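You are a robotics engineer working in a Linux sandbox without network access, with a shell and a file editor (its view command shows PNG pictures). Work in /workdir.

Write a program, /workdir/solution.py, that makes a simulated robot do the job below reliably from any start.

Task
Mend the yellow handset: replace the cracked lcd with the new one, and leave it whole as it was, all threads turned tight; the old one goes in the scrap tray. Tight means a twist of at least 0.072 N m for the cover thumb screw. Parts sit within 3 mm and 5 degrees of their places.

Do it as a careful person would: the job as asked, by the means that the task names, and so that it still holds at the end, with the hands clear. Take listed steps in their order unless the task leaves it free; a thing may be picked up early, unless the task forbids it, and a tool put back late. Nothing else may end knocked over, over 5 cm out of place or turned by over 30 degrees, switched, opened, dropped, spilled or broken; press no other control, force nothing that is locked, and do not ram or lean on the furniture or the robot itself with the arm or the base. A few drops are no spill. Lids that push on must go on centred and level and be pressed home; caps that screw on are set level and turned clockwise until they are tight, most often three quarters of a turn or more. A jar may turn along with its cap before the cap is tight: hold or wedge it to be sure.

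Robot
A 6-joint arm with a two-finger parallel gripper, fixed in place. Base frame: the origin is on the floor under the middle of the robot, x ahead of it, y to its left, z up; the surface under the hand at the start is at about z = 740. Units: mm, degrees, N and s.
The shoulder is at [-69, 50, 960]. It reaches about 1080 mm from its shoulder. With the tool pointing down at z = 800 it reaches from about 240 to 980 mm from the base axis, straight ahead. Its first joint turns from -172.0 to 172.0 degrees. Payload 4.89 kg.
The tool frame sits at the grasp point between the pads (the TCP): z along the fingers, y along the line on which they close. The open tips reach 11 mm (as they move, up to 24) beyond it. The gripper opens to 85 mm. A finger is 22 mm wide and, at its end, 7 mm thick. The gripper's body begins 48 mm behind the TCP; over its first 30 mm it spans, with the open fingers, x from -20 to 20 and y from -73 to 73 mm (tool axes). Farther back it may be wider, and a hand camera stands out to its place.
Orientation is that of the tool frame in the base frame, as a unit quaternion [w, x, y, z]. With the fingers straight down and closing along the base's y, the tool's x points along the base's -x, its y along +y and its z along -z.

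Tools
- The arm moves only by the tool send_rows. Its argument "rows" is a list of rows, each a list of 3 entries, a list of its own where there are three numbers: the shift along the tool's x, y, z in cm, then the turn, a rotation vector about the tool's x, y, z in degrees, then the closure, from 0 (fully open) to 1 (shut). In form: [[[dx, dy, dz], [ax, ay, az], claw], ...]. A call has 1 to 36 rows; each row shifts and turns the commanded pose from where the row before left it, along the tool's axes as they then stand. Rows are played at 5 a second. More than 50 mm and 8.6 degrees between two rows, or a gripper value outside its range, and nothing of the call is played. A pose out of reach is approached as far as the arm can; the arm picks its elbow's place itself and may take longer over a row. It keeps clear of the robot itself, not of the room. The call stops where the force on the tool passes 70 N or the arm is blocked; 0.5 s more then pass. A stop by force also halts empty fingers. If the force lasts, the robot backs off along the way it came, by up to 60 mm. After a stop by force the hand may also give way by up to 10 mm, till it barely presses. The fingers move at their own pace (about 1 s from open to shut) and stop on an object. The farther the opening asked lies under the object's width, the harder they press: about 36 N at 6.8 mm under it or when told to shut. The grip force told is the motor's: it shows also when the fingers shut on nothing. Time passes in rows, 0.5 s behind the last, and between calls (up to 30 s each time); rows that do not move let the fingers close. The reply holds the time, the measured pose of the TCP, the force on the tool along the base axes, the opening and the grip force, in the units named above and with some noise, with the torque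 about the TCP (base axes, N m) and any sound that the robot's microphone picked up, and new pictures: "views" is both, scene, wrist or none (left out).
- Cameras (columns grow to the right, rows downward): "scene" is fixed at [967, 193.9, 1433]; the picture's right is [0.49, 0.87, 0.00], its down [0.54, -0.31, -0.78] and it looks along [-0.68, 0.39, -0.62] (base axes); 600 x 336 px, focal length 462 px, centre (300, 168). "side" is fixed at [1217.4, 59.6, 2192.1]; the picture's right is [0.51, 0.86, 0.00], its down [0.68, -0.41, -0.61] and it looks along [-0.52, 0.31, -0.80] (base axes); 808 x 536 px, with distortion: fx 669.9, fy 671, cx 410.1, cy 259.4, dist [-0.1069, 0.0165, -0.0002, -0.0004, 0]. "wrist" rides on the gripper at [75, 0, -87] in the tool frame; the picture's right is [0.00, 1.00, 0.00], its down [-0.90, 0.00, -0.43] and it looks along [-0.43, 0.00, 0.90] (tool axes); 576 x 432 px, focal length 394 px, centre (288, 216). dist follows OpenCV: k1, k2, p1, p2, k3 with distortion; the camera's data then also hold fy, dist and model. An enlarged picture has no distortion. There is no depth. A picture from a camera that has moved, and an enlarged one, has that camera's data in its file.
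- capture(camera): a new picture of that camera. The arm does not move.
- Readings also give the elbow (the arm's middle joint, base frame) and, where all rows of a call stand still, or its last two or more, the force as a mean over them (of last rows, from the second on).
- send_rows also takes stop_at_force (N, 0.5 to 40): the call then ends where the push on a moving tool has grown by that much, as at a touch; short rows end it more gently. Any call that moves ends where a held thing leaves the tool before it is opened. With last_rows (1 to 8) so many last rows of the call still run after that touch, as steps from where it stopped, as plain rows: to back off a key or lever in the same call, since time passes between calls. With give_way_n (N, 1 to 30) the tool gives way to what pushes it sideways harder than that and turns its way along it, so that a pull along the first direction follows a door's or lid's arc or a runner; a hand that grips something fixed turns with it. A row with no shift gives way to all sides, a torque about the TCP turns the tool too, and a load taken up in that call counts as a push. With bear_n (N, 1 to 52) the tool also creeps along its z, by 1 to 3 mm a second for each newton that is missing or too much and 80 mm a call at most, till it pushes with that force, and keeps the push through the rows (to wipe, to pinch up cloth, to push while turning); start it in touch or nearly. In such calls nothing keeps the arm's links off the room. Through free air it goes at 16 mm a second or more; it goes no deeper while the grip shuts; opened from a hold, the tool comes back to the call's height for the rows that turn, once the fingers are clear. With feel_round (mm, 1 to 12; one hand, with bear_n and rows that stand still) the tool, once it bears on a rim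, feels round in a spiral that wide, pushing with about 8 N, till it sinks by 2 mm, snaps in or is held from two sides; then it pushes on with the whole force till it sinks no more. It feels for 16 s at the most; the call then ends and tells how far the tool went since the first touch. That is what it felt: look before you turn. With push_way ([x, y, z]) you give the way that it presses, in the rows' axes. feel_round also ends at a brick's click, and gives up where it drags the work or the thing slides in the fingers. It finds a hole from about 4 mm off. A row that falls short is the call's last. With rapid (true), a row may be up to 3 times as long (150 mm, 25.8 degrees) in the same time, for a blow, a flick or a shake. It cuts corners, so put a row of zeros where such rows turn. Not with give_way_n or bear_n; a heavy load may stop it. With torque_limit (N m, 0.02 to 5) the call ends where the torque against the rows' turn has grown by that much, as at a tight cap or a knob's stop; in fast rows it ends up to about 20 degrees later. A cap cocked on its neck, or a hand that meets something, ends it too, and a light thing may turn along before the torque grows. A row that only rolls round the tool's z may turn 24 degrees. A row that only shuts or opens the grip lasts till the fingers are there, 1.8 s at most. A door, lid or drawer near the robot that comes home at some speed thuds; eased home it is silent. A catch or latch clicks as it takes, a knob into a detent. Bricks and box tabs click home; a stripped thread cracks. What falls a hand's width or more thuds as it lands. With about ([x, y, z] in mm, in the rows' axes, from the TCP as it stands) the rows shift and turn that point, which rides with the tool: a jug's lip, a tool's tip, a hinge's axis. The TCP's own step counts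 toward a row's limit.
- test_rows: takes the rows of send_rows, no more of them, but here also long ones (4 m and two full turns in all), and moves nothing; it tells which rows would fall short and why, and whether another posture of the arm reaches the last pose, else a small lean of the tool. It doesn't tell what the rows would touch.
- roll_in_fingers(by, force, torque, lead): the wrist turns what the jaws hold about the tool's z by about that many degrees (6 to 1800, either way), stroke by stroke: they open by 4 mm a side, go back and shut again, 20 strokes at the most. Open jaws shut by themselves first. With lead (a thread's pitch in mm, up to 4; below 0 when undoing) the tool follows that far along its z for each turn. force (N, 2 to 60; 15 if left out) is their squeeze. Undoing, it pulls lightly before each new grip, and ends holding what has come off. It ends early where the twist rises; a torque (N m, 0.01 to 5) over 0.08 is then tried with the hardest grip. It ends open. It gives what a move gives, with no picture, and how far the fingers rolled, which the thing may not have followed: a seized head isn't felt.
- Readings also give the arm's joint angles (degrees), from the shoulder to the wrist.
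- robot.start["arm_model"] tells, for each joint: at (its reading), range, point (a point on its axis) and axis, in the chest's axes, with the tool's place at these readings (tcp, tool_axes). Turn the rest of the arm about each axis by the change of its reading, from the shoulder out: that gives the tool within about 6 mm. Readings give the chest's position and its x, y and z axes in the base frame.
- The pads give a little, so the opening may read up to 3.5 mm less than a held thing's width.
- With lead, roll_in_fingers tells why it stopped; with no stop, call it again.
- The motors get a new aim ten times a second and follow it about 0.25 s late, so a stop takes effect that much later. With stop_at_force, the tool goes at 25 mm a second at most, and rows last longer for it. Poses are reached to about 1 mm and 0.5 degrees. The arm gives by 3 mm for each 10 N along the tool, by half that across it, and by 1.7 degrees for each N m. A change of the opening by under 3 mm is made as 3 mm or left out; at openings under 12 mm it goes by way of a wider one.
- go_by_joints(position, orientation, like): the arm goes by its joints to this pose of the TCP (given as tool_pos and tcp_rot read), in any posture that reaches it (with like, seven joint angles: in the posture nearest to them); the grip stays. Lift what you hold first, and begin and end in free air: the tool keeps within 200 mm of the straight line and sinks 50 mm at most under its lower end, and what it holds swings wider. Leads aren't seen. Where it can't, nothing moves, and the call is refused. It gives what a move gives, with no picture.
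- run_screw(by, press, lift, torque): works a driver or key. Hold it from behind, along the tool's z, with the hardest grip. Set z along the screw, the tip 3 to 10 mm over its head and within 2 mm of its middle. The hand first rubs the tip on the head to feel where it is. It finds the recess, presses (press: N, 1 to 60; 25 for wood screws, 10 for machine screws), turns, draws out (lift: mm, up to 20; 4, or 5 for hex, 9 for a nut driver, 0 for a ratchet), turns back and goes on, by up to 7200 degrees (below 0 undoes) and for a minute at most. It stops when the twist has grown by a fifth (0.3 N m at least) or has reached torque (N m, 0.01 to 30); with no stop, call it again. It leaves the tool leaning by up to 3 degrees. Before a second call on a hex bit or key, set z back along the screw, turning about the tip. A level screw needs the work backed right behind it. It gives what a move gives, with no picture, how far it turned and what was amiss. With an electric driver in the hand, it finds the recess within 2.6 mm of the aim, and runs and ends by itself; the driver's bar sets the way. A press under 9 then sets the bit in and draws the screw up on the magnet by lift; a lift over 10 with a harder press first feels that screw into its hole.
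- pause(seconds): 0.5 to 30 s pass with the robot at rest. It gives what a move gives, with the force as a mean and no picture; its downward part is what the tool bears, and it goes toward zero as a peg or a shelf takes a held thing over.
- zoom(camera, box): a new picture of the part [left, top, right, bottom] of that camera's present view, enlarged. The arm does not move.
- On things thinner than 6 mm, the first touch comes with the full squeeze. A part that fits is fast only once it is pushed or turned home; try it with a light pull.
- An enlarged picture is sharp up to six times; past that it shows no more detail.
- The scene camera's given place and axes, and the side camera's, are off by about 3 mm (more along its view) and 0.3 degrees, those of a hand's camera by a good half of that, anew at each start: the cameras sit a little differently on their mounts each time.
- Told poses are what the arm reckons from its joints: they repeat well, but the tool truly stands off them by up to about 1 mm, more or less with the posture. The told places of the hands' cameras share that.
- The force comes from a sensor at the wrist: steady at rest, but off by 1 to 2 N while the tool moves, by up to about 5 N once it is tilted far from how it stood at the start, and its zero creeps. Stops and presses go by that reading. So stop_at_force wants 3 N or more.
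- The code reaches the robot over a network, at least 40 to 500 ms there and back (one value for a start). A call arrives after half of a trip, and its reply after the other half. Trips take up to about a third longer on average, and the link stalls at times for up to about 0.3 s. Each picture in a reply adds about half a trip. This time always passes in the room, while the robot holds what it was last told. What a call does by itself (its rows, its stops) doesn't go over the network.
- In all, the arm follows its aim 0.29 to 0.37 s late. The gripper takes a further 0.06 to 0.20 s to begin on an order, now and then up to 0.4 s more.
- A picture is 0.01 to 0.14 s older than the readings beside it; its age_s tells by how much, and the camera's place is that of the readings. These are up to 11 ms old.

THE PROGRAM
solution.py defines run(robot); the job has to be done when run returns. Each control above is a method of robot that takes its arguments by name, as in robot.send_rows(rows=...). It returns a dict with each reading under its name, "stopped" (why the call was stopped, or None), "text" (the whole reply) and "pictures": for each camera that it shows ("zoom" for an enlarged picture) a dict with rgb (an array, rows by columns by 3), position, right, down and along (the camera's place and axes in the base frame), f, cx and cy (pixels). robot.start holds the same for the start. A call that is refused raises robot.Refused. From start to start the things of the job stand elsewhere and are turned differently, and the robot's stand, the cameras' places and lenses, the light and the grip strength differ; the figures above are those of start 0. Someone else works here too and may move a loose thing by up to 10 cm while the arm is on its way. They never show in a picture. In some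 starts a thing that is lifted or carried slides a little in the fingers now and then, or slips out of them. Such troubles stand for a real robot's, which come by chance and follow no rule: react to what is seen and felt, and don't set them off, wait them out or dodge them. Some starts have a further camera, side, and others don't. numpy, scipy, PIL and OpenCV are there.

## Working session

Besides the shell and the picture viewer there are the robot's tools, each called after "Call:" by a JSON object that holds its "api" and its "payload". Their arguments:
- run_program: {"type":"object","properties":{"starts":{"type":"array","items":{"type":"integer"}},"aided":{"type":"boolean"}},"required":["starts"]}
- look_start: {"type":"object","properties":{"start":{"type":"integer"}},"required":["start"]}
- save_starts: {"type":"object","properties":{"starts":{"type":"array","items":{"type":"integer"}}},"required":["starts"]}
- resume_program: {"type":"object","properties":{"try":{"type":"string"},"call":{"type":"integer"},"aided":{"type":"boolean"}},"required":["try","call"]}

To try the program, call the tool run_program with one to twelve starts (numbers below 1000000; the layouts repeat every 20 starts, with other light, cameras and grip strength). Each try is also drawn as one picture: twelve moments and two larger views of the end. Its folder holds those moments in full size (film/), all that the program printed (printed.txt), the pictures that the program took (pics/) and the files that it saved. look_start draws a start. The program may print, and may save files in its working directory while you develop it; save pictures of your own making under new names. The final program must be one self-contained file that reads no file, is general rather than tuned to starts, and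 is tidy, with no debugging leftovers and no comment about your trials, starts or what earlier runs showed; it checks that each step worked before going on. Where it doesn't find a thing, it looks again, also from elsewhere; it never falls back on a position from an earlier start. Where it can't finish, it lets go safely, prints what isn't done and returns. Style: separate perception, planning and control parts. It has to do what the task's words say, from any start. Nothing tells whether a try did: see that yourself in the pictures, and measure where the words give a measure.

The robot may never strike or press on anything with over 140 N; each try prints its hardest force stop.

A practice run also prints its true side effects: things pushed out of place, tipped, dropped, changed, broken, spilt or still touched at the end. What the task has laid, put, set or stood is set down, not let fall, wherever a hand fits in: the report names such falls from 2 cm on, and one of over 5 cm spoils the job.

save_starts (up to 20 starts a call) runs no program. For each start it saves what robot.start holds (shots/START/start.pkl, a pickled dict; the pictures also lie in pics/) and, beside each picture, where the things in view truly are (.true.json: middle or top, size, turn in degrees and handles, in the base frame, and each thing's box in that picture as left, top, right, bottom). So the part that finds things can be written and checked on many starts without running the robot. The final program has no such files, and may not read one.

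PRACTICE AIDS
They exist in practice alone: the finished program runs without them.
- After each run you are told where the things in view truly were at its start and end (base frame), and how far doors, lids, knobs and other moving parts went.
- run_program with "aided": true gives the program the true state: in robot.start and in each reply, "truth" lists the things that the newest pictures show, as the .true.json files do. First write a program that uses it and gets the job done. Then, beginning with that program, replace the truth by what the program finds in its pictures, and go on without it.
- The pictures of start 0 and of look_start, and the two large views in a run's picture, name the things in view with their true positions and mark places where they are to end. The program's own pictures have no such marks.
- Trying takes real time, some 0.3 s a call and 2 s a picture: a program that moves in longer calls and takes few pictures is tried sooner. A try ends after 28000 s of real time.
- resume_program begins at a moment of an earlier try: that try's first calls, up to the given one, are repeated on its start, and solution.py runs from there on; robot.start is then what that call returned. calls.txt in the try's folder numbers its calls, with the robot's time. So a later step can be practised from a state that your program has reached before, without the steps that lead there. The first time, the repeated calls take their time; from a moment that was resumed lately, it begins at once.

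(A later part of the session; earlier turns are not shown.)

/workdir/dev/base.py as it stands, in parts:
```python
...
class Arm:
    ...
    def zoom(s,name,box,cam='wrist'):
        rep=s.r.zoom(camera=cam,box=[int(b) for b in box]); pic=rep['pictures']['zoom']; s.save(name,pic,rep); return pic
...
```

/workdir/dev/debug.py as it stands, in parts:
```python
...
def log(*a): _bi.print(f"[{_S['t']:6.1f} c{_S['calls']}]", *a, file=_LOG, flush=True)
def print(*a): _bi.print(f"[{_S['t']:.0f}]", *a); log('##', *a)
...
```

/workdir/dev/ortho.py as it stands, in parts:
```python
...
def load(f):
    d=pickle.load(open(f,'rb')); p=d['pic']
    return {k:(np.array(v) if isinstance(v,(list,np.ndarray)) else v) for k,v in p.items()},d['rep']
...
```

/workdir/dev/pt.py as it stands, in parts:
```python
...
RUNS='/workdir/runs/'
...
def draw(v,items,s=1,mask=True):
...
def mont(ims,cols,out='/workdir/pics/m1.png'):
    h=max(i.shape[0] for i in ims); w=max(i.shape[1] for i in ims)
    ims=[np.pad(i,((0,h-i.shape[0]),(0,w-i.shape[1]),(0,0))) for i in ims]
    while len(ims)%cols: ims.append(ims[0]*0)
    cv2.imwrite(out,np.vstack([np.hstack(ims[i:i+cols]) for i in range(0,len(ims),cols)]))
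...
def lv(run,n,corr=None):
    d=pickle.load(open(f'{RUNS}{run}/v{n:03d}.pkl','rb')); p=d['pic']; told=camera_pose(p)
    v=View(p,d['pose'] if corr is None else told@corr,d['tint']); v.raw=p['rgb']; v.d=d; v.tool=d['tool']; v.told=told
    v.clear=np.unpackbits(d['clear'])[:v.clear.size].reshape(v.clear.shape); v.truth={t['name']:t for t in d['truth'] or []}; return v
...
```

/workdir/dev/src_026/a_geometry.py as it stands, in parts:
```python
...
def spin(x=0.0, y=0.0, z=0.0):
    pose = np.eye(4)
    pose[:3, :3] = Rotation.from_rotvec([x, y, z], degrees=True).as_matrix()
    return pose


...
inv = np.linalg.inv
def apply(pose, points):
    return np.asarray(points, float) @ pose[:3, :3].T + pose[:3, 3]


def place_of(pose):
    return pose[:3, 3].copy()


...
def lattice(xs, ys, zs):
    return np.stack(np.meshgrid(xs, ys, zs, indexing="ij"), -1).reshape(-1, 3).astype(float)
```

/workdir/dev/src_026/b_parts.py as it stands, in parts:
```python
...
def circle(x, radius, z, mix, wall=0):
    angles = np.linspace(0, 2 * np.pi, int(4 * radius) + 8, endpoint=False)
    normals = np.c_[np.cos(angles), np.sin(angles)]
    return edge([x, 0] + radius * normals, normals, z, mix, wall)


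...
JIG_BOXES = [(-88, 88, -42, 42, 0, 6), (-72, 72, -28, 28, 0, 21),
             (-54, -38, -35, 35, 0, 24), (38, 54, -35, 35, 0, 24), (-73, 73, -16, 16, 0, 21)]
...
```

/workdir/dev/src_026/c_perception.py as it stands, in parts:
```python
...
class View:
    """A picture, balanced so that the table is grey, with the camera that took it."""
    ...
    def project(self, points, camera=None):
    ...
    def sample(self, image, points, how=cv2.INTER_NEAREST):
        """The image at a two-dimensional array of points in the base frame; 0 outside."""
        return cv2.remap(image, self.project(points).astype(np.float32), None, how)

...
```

View /workdir/pics/m1.png

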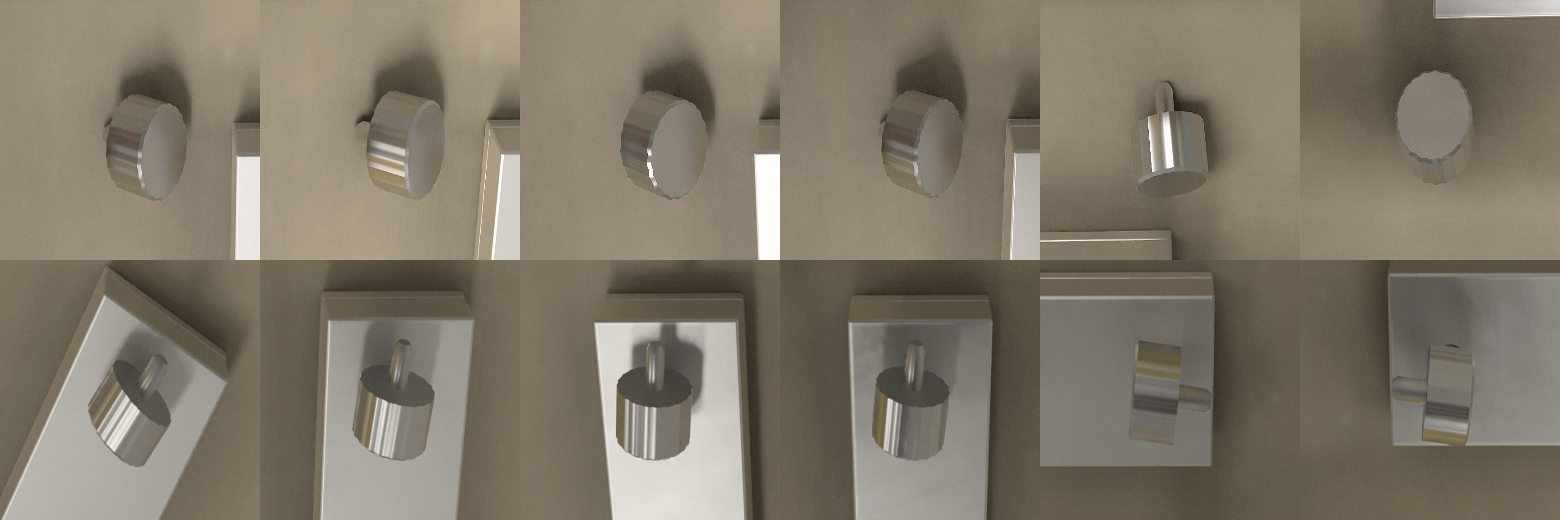

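```bash
cd /workdir && cat runs/028_start43/pics/*zoom.json | head -60 | tr -d '\n ' | cut -c1-900; echo; ls runs/028_start43/pics/*zoom.png runs/028_start43/*.pkl; python - <<'EOF'
exec(open('/workdir/dev/pt.py').read())
fs=sorted(glob.glob(f'{RUNS}028_start43/pics/*zoom*.png'))[4:]+sorted(glob.glob(f'{RUNS}027_start16/pics/*zoom*.png'))[4:5]
ims=[(255*(cv2.imread(f)/255.)**0.7).astype('u1') for f in fs]
v=lv('028_start43',glob.glob(RUNS+'028_start43/v*.pkl').__len__() and int(sorted(glob.glob(RUNS+'028_start43/v*.pkl'))[2][-7:-4]))
ims.append(draw(v,[]))
mont(ims,2)
EOF
```

```text
{"position":[42.5,880.4,1047.5],"right":[0.2551,0.967,-0.0008],"down":[0.873,-0.2299,0.43],"along":[0.4156,-0.1104,-0.9028],"f":3407.7,"cx":305.3,"cy":302.4,"age_s":0.09}{"position":[77.5,880.0,952.7],"right":[0.7072,0.7071,0.0034],"down":[0.637,-0.6392,0.4309],"along":[0.3067,-0.3026,-0.9024],"f":2334.0,"cx":-135.1,"cy":272.2,"age_s":0.1}{"position":[134.6,936.9,952.7],"right":[0.7075,0.7067,0.0032],"down":[0.6367,-0.6394,0.4311],"along":[0.3067,-0.303,-0.9023],"f":2302.5,"cx":749.2,"cy":268.5,"age_s":0.088}{"position":[122.2,892.3,902.5],"right":[0.7072,0.707,0.0032],"down":[0.637,-0.6391,0.4311],"along":[0.3068,-0.3028,-0.9024],"f":1703.8,"cx":303.1,"cy":259.2,"age_s":0.098}{"position":[121.9,801.3,902.9],"right":[-0.709,0.7052,0.0051],"down":[0.637,0.6374,0.4334],"along":[0.3025,0.3106,-0.9011],"f":1703.8,"cx":305.3,"cy":259.2,"age_s":0.082}{"position":[212.7,892.9,903.0],"right":[0.

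runs/028_start43/pics/415_zoom.png
runs/028_start43/pics/418_zoom.png
runs/028_start43/pics/421_zoom.png
runs/028_start43/pics/424_zoom.png
runs/028_start43/pics/427_zoom.png
runs/028_start43/pics/431_zoom.png
runs/028_start43/v073.pkl
runs/028_start43/v074.pkl
runs/028_start43/v075.pkl
runs/028_start43/v076.pkl
runs/028_start43/v077.pkl
runs/028_start43/v078.pkl
runs/028_start43/v079.pkl
```

View /workdir/pics/m1.png

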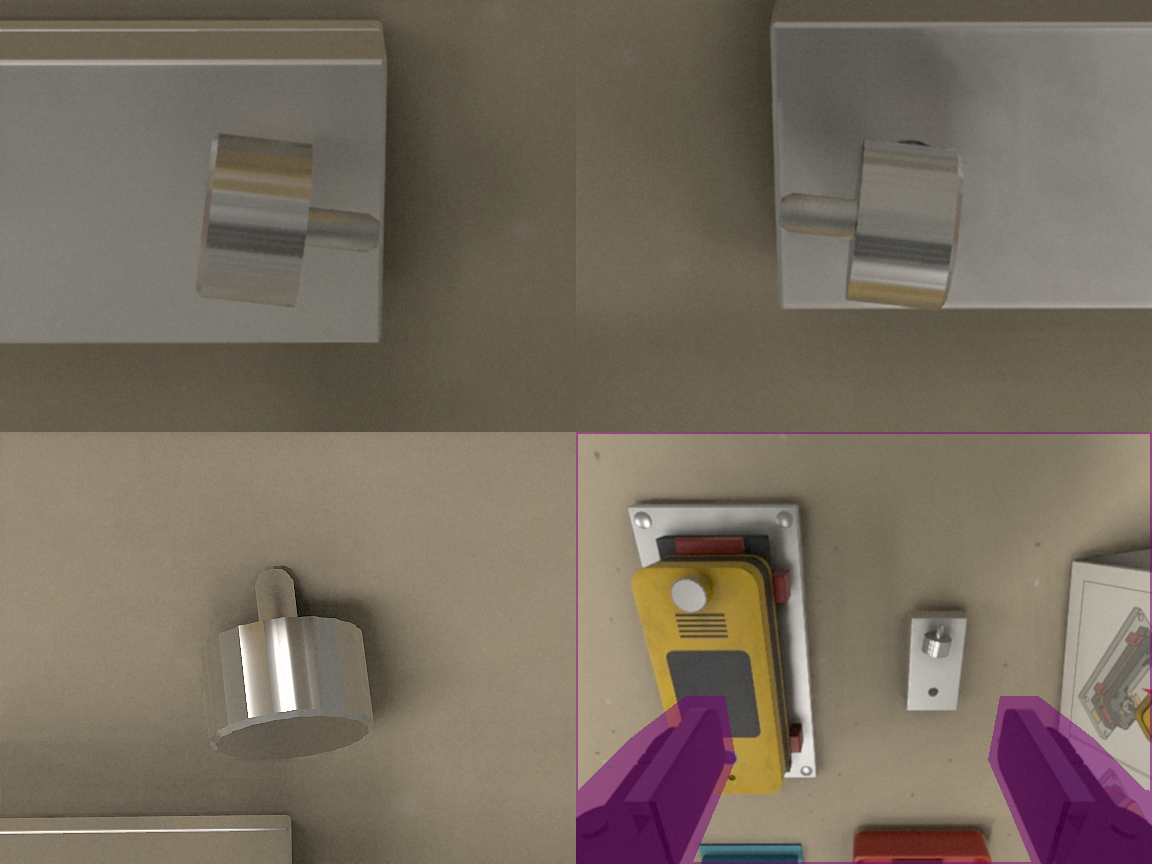

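```bash
cd /workdir && cat > dev/screwp.py <<'EOF'

# A screw mirrors what is around it, so it is told by the run of its edges alone.

Sighting = namedtuple("Sighting", "score centre axis")      # middle of the head; from tip to head

EDGE_BINS = 12


def edge_maps(view, tolerance):
    """For each direction, how clearly an edge runs that way within so many pixels of each pixel."""
    logs = np.log(view.rgb + 8.0)
    gx, gy = (cv2.Sobel(logs, cv2.CV_32F, *order, scale=1 / 8) for order in ((1, 0), (0, 1)))
    blur = max(0.5, 0.4 * tolerance)
    a, b, power = (cv2.GaussianBlur(term.mean(-1), (0, 0), blur)
                   for term in (gx * gx - gy * gy, 2 * gx * gy, gx * gx + gy * gy))
    floor = FLOOR * np.median(power)
    disc = cv2.getStructuringElement(cv2.MORPH_ELLIPSE, (2 * int(tolerance) + 1,) * 2)
    maps = []
    for twice in np.arange(EDGE_BINS) * 2 * np.pi / EDGE_BINS:
        agreement = -(a * np.cos(twice) + b * np.sin(twice)).clip(max=0) / (power + 1e-9)
        clearness = (agreement ** POW * power / (power + floor)).astype(np.float32)
        maps.append(cv2.GaussianBlur(cv2.dilate(clearness, disc), (0, 0), blur))
    return np.where(view.clear > 0, maps, 0.3).astype(np.float32)


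def screw_outline(axis, eye):
    """The edges of a screw as seen from a direction: points, measured from the middle of its
    head, and the piece of edge that each stands for."""
    side = np.cross(axis, eye)
    side /= np.linalg.norm(side) + 1e-9
    front, facing = np.cross(side, axis), axis @ eye
    angles = (np.arange(20) + 0.5) * np.pi / 10
    ring = np.outer(np.cos(angles), side) + np.outer(np.sin(angles), front)
    points, pieces = [], []
    for end in (1, -1):
        shown = ring[(end * facing > 0.1) | (ring @ front > 0)]
        points += list(4.4 * end * axis + 7.4 * shown)
        pieces += list(2.3 * np.cross(axis, shown))
    lines = [(along, 7.4) for along in (-3.3, -1.1, 1.1, 3.3)]
    lines += [(-4.5 - out, 1.8) for out in (1.5, 3, 4.5) if out * (front @ eye) > 7.4 * facing]
    points += [along * axis + sign * radius * side for along, radius in lines for sign in (1, -1)]
    pieces += [2.3 * axis] * (2 * len(lines))
    return np.array(points), np.array(pieces)


def screw_scores(view, maps, centres, axes):
    """How well a screw's outline fits the view, for each axis at each of some close-lying centres."""
    middle = centres.mean(0)
    eye = place_of(view.pose) - middle
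    pixels = view.project(centres) - view.project(middle)
    limits = np.array(maps.shape[:0:-1]) - 1
    scores = []
    for axis in axes:
        points, pieces = screw_outline(axis, eye / np.linalg.norm(eye))
        at = view.project(middle + points)
        runs = view.project(middle + points + pieces / 2) - view.project(middle + points - pieces / 2)
        bins = np.round(np.arctan2(runs[:, 1], runs[:, 0]) / np.pi * EDGE_BINS).astype(int) % EDGE_BINS
        x, y = np.moveaxis((pixels[:, None] + at).round().astype(int).clip(0, limits), -1, 0)
        lengths = np.linalg.norm(runs, axis=1)
        scores.append(maps[bins, y, x] @ lengths / lengths.sum())
    return np.array(scores)


def directions(tilts, spacing):
    """Unit vectors at these angles from the vertical, about so many degrees apart."""
    return np.array([(spin(z=heading) @ spin(y=tilt))[:3, 2] for tilt in tilts
                     for heading in np.linspace(0, 360, int(360 * np.sin(np.radians(tilt)) / spacing) + 1, False)])


def best_screw(views, centres, axes, tolerance):
    scores = 0.0
    for view in views:
        scale = view.focal[0] / np.linalg.norm(place_of(view.pose) - centres.mean(0))
        scores = scores + screw_scores(view, edge_maps(view, tolerance * scale), centres, axes) / len(views)
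    i, j = np.unravel_index(scores.argmax(), scores.shape)
    return Sighting(scores[i, j], centres[j], axes[i])


def fit_screw(views, rough):
    """The screw near a rough place of its head, from close views."""
    ticks = np.arange(-7, 7.1, 1.0)
    found = best_screw(views, rough + lattice(ticks, ticks, ticks), directions(range(0, 181, 12), 12), 0.5)
    axes = directions(np.arange(0, 181, 2.5), 2.5)
    ticks = np.arange(-1.2, 1.3, 0.2)
    return best_screw(views, found.centre + lattice(ticks, ticks, ticks),
                      axes[axes @ found.axis > np.cos(np.radians(12))], 0.1)
FLOOR=8; POW=4
EOF
cat > dev/t10.py <<'EOF'
exec(open('/workdir/dev/pt.py').read()); exec(open('/workdir/dev/screwp.py').read())
def zooms(r):
    vs=[lv(r,int(f[-7:-4])) for f in sorted(glob.glob(f'{RUNS}{r}/v*.pkl'))][1:]; out=[]
    for v,f in zip(vs,sorted(glob.glob(f'{RUNS}{r}/pics/*zoom.png'))):
        p=json.load(open(f[:-3]+'json')); p['rgb']=cv2.imread(f)[:,:,::-1]; z=View(p,v.pose,v.tint); z.raw=p['rgb']; z.tool=v.tool; out.append(z)
    return vs,out
def dscrew(v,ss,s=1):
    im=draw(v,[],s,mask=False)
    for k,f in enumerate(ss):
        e=place_of(v.pose)-f.centre; pts,_=screw_outline(f.axis,e/np.linalg.norm(e))
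        for p in v.project(f.centre+pts): cv2.circle(im,tuple(np.round((p+.5)*s-.5).astype(int)),2 if v.focal[0]>600 else 0,(0,255,0) if k==0 else (0,0,255),-1)
    return im
def ss(f): return f"score {f.score:.2f} middle {f.centre-3.5*f.axis} tilt {np.degrees(np.arccos(f.axis[2])):.1f} heading {np.degrees(np.arctan2(f.axis[1],f.axis[0])):.1f}"
if __name__=='__main__':
  ims=[]
  for r,c in (('027_start16',(361,635,746)),('028_start43',(168,848,760))):
    vs,zs=zooms(r)
    for sel in ([1,2],[3,4,5],[4,5],[1,2,4]):
        t=time.time(); f=fit_screw([zs[i] for i in sel],np.array(c,float)); print(r,sel,ss(f),f'{time.time()-t:.1f}s')
    ims+=[dscrew(zs[i],[f]) for i in (1,4,5)]
    f=fit_screw([zs[i] for i in (1,2)],np.array(c,float)+(14,0,0)); print('  off',ss(f))
  mont(ims,3)
EOF
python dev/t10.py
```

```text
027_start16 [1, 2] score 0.62 middle [362.29 634.87 745.84] tilt 47.5 heading 100.9 4.8s
027_start16 [3, 4, 5] score 0.54 middle [361.74 634.64 746.84] tilt 47.5 heading 97.6 7.1s
027_start16 [4, 5] score 0.48 middle [361.59 634.63 747.04] tilt 47.5 heading 94.2 4.8s
027_start16 [1, 2, 4] score 0.56 middle [361.94 634.84 746.44] tilt 47.5 heading 97.6 7.8s
  off score 0.27 middle [369.89 641.68 735.33] tilt 35.0 heading -147.5
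028_start43 [1, 2] score 0.71 middle [168.05 848.76 760.2 ] tilt 90.0 heading -52.1 4.5s
028_start43 [3, 4, 5] score 0.56 middle [167.85 848.36 760.4 ] tilt 90.0 heading -52.1 6.3s
028_start43 [4, 5] score 0.52 middle [168.05 848.16 760.6 ] tilt 90.0 heading -52.1 4.5s
028_start43 [1, 2, 4] score 0.58 middle [168.05 848.76 760.2 ] tilt 90.0 heading -52.1 6.6s
  off score 0.42 middle [172.28 846.97 752.29] tilt 85.0 heading -52.5
```

View /workdir/pics/m1.png

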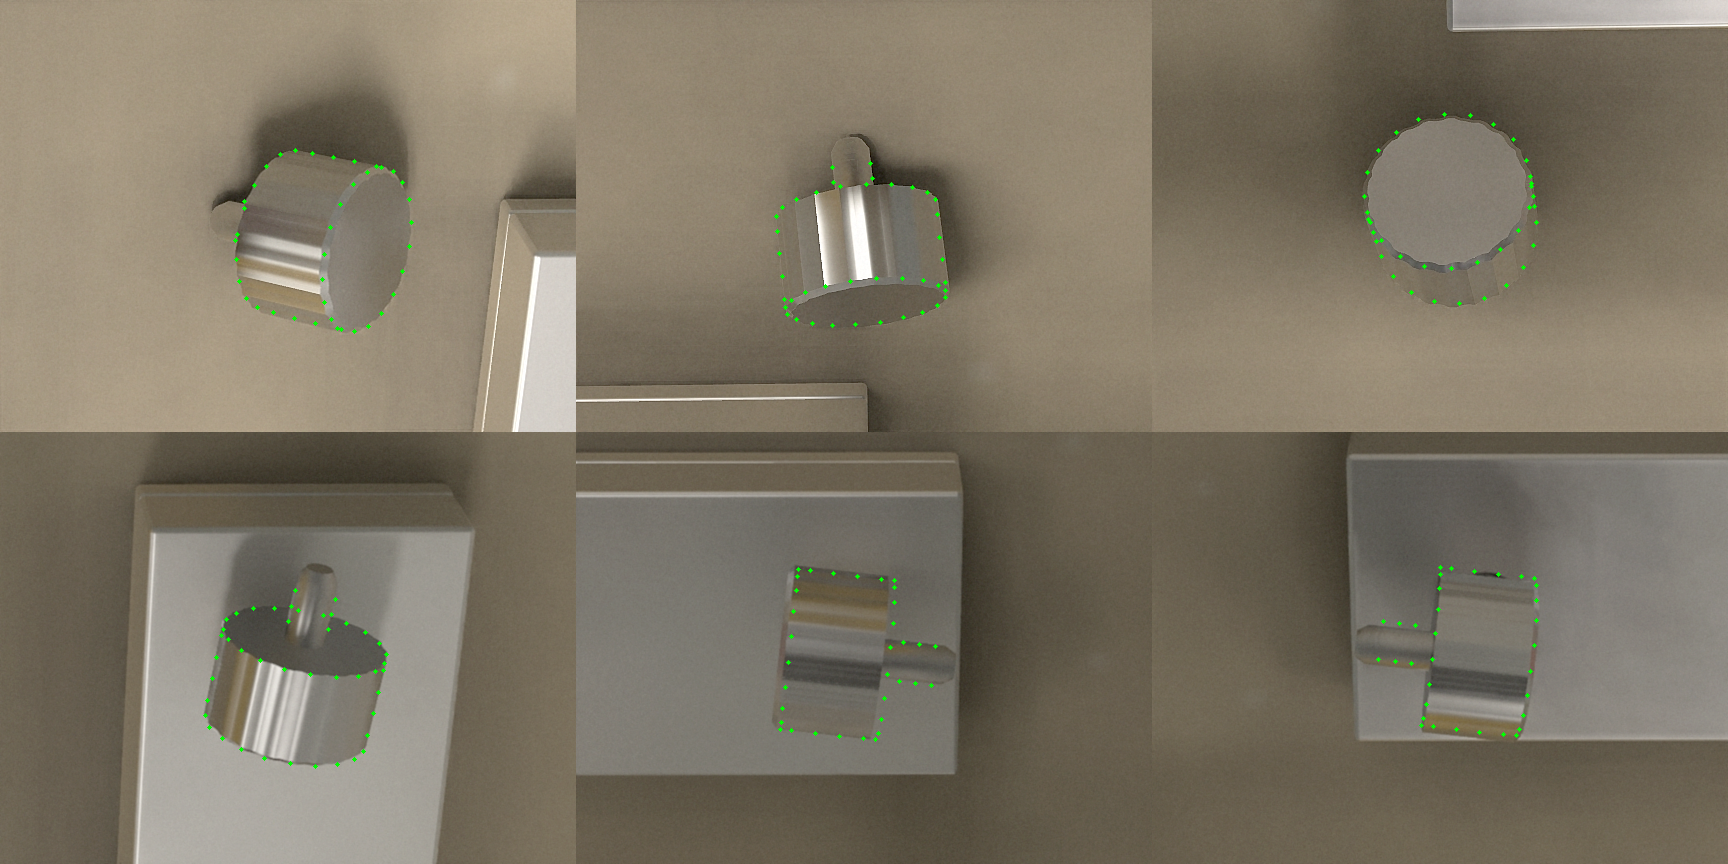

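```bash
cd /workdir && cat >> dev/screwp.py <<'EOF'

def seek_screw(view, centres, most=4):
    """The likeliest of the given places for the head of a screw at rest, the best one first."""
    in_sight = view.sample(view.clear, centres.reshape(-1, 100, 3)).ravel() > 0
    centres = centres.reshape(-1, 3)[in_sight]
    maps = edge_maps(view, TOL)
    axes = directions((0, 48, 90, 180), 20)
    scores = np.zeros(len(centres))
    tiles = np.unique((centres / (50, 50, 25)).round(), axis=0, return_inverse=True)[1].ravel()
    for tile in range(tiles.max(initial=-1) + 1):
        scores[tiles == tile] = screw_scores(view, maps, centres[tiles == tile], axes).max(0)
    found = []
    for _ in range(most):
        found.append((scores.max(), centres[scores.argmax()]))
        scores[np.linalg.norm(centres - found[-1][1], axis=1) < 12] = 0
    return found
TOL=1.5
def floor_under(solids, points, table):
    heights = np.full(len(points), table)
    for frame, (x0, x1, y0, y1, _, top) in solids:
        x, y, _ = apply(inv(frame), points).T
        over = (x > x0) & (x < x1) & (y > y0) & (y < y1)
        heights[over] = np.maximum(heights[over], frame[2, 3] + top)
    return heights
EOF
cat > dev/t11.py <<'EOF'
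exec(open('/workdir/dev/t10.py').read().split("if __name__")[0])
def solids(v):
    H=v.d['handset']; return [(H,b) for b in JIG_BOXES]+[(p,b) for n,p in v.d['poses'].items() if n in THINGS for b in THINGS[n].solids]
for FLOOR,POW,TOL in ((8,4,1.5),(20,4,1.5),(4,4,1.0),(8,8,1.0),(20,8,1.0)):
  print('==',FLOOR,POW,TOL)
  for r,c in (('027_start16',(361,635,746)),('028_start43',(168,848,760))):
    vs,zs=zooms(r)
    for v in vs[:5]:
        H=v.d['handset']; t=time.time(); ticks=np.arange(-150,150,1.0)
        P=np.array(c)+lattice(ticks,ticks,[0]); P[:,2]=floor_under(solids(v),P,H[2,3])+7
        P=P[apply(inv(H),P)[:,1]<200]; P=P[:len(P)//100*100]
        f=seek_screw(v,P); print(r,' '.join(f"{s:.2f}{'*' if np.linalg.norm(p-c)<7 else ' '}{apply(inv(H),p).round().astype(int)}" for s,p in f),f'{time.time()-t:.1f}s')
EOF
python dev/t11.py
```

```text
== 8 4 1.5
027_start16 0.72 [-54  -1  50] 0.60 [55 36 13] 0.56 [67 34 13] 0.56 [-80  38  13] 4.0s
027_start16 0.72 [-57   0  50] 0.57 [67 32 13] 0.56 [52 33 31] 0.56 [73 -8 13] 3.3s
027_start16 0.60 [-38 -30  13] 0.55*[-28  82   7] 0.52 [-15 -30  13] 0.52 [-57   2  50] 2.8s
027_start16 0.53 [57 34 13] 0.53 [-38 -30  13] 0.51 [72 34 13] 0.51 [-54  -4  50] 2.3s
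027_start16 0.47*[-32  81   7] 0.44 [-32   9  50] 0.41 [-47  38  13] 0.39 [-25 104  19] 2.4s
028_start43 0.81 [-55   0  50] 0.56 [32  2 50] 0.56 [39 32 31] 0.52 [49 40 13] 3.7s
028_start43 0.74 [-57   1  50] 0.56*[-16 113  19] 0.53 [-83  34  13] 0.51 [-24 103  19] 3.1s
028_start43 0.60*[-16 113  19] 0.51 [-82  35  13] 0.48 [-53 192   7] 0.46 [-23 126  19] 2.4s
028_start43 0.56*[-17 112  19] 0.51 [-71  28  28] 0.45 [-55 191   7] 0.44 [-24 125  19] 2.1s
028_start43 0.53 [-57 195   7] 0.42 [-35 119   7] 0.42 [72 46  7] 0.42 [-25 119  19] 2.0s
== 20 4 1.5
027_start16 0.71 [-54  -1  50] 0.59 [55 36 13] 0.55 [67 34 13] 0.53 [-80  38  13] 3.9s
027_start16 0.70 [-57   0  50] 0.55 [56 34 13] 0.54 [68 33 13] 0.53 [39 33 31] 2.9s
027_start16 0.59 [-38 -30  13] 0.51 [-14 -30  13] 0.50 [-57   2  50] 0.49*[-28  82   7] 2.8s
027_start16 0.51 [57 34 13] 0.51 [-38 -30  13] 0.50 [-54  -4  50] 0.49 [72 34 13] 2.2s
027_start16 0.42*[-32  81   7] 0.42 [-32   9  50] 0.38 [-47  38  13] 0.37 [-25 104  19] 2.4s
028_start43 0.79 [-55   1  50] 0.54 [39 32 31] 0.50 [49 40 13] 0.47 [-24 103  19] 3.6s
028_start43 0.71 [-57   1  50] 0.52*[-16 113  19] 0.48 [-24 103  19] 0.48 [-71 -12  28] 3.4s
028_start43 0.58*[-16 113  19] 0.46 [-82  35  13] 0.44 [-24 127  19] 0.43 [-53 192   7] 2.7s
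028_start43 0.51*[-17 112  19] 0.48 [-71  28  28] 0.40 [ 21 108  19] 0.40 [-55 191   7] 2.1s
028_start43 0.49 [-57 195   7] 0.41 [72 46  7] 0.40 [-35 119   7] 0.37 [58 46  7] 1.9s
== 4 4 1.0
027_start16 0.75 [-54  -1  50] 0.63 [55 36 13] 0.60 [-80  38  13] 0.59 [67 33 13] 4.2s
027_start16 0.76 [-57   0  50] 0.60 [67 32 13] 0.59 [73 -8 13] 0.58 [52 33 31] 3.0s
027_start16 0.63*[-28  82   7] 0.62 [-38 -30  13] 0.55 [-57   2  50] 0.54 [-15 -30  13] 2.8s
027_start16 0.56 [57 34 13] 0.55 [-38 -30  13] 0.54 [72 34 13] 0.53 [-54  -4  50] 2.2s
027_start16 0.51*[-32  81   7] 0.46 [-32   9  50] 0.43 [-47  38  13] 0.40 [-25 104  19] 2.3s
028_start43 0.84 [-55   0  50] 0.63 [32  2 50] 0.58 [39 32 31] 0.54 [49 40 13] 3.8s
028_start43 0.78 [-57   1  50] 0.62*[-16 113  19] 0.59 [-83  34  13] 0.54 [-24 103  19] 3.1s
028_start43 0.64*[-16 113  19] 0.56 [-82  35  13] 0.52 [-53 192   7] 0.48 [-72  26  13] 2.5s
028_start43 0.60*[-17 112  19] 0.53 [-71  28  28] 0.48 [-55 191   7] 0.47 [-24 125  19] 2.4s
028_start43 0.57 [-57 195   7] 0.47*[-26 112  19] 0.45 [-34 124   7] 0.44 [70 46  7] 2.1s
== 8 8 1.0
027_start16 0.65 [-54  -1  50] 0.58 [55 36 13] 0.53 [-172  -42   10] 0.52 [-80  38  13] 4.0s
027_start16 0.65 [-57   0  50] 0.54 [68 35 13] 0.53 [52 33 31] 0.53 [56 34 13] 3.1s
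027_start16 0.55 [-38 -30  13] 0.50*[-28  82   7] 0.48 [-15 -30  13] 0.47 [-84   7  13] 2.9s
027_start16 0.48 [-38 -30  13] 0.48 [57 34 13] 0.47 [-54  -4  50] 0.45 [-12 -30  13] 2.2s
027_start16 0.42 [-32   9  50] 0.42*[-32  81   7] 0.40 [-47  38  13] 0.38 [-25 104  19] 2.4s
028_start43 0.74 [-55   1  50] 0.53 [39 32 31] 0.51 [32  2 50] 0.46 [49 40 13] 4.8s
028_start43 0.68 [-57   1  50] 0.51*[-16 113  19] 0.50 [-83  34  13] 0.46 [-25 103  19] 3.1s
028_start43 0.54*[-16 113  19] 0.48 [-82  35  13] 0.43 [-82  23  13] 0.43 [-53 192   7] 2.4s
028_start43 0.49*[-17 112  19] 0.47 [-71  28  28] 0.41 [-55 191   7] 0.40 [-82  40  13] 2.2s
028_start43 0.49 [-57 195   7] 0.40 [72 46  7] 0.39 [-35 119   7] 0.38 [-25 119  19] 2.9s
== 20 8 1.0
027_start16 0.64 [-54  -1  50] 0.57 [55 36 13] 0.50 [67 33 13] 0.49 [-80  38  13] 5.3s
027_start16 0.64 [-57   0  50] 0.52 [56 34 13] 0.52 [69 33 13] 0.51 [52 33 31] 4.2s
027_start16 0.54 [-38 -30  13] 0.47 [-15 -30  13] 0.45 [-55  -3  50] 0.45*[-28  82   7] 3.0s
027_start16 0.46 [-38 -30  13] 0.46 [57 34 13] 0.46 [-54  -4  50] 0.44 [-12 -30  13] 2.7s
027_start16 0.41 [-32   9  50] 0.38*[-32  81   7] 0.38 [-47  38  13] 0.36 [-25 104  19] 3.0s
028_start43 0.72 [-55   1  50] 0.51 [39 32 31] 0.45 [49 40 13] 0.42 [32  2 50] 5.0s
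028_start43 0.65 [-57   1  50] 0.47*[-16 113  19] 0.44 [-84  35  13] 0.43 [-25 103  19] 3.1s
028_start43 0.52*[-16 113  19] 0.44 [-82  35  13] 0.39 [-24 127  19] 0.39 [-82  23  13] 2.4s
028_start43 0.45*[-17 112  19] 0.44 [-71  28  28] 0.38 [ 21 108  19] 0.37 [-55 191   7] 2.1s
028_start43 0.45 [-57 195   7] 0.39 [72 46  7] 0.37 [-35 123   7] 0.35 [56 46  7] 2.2s
```

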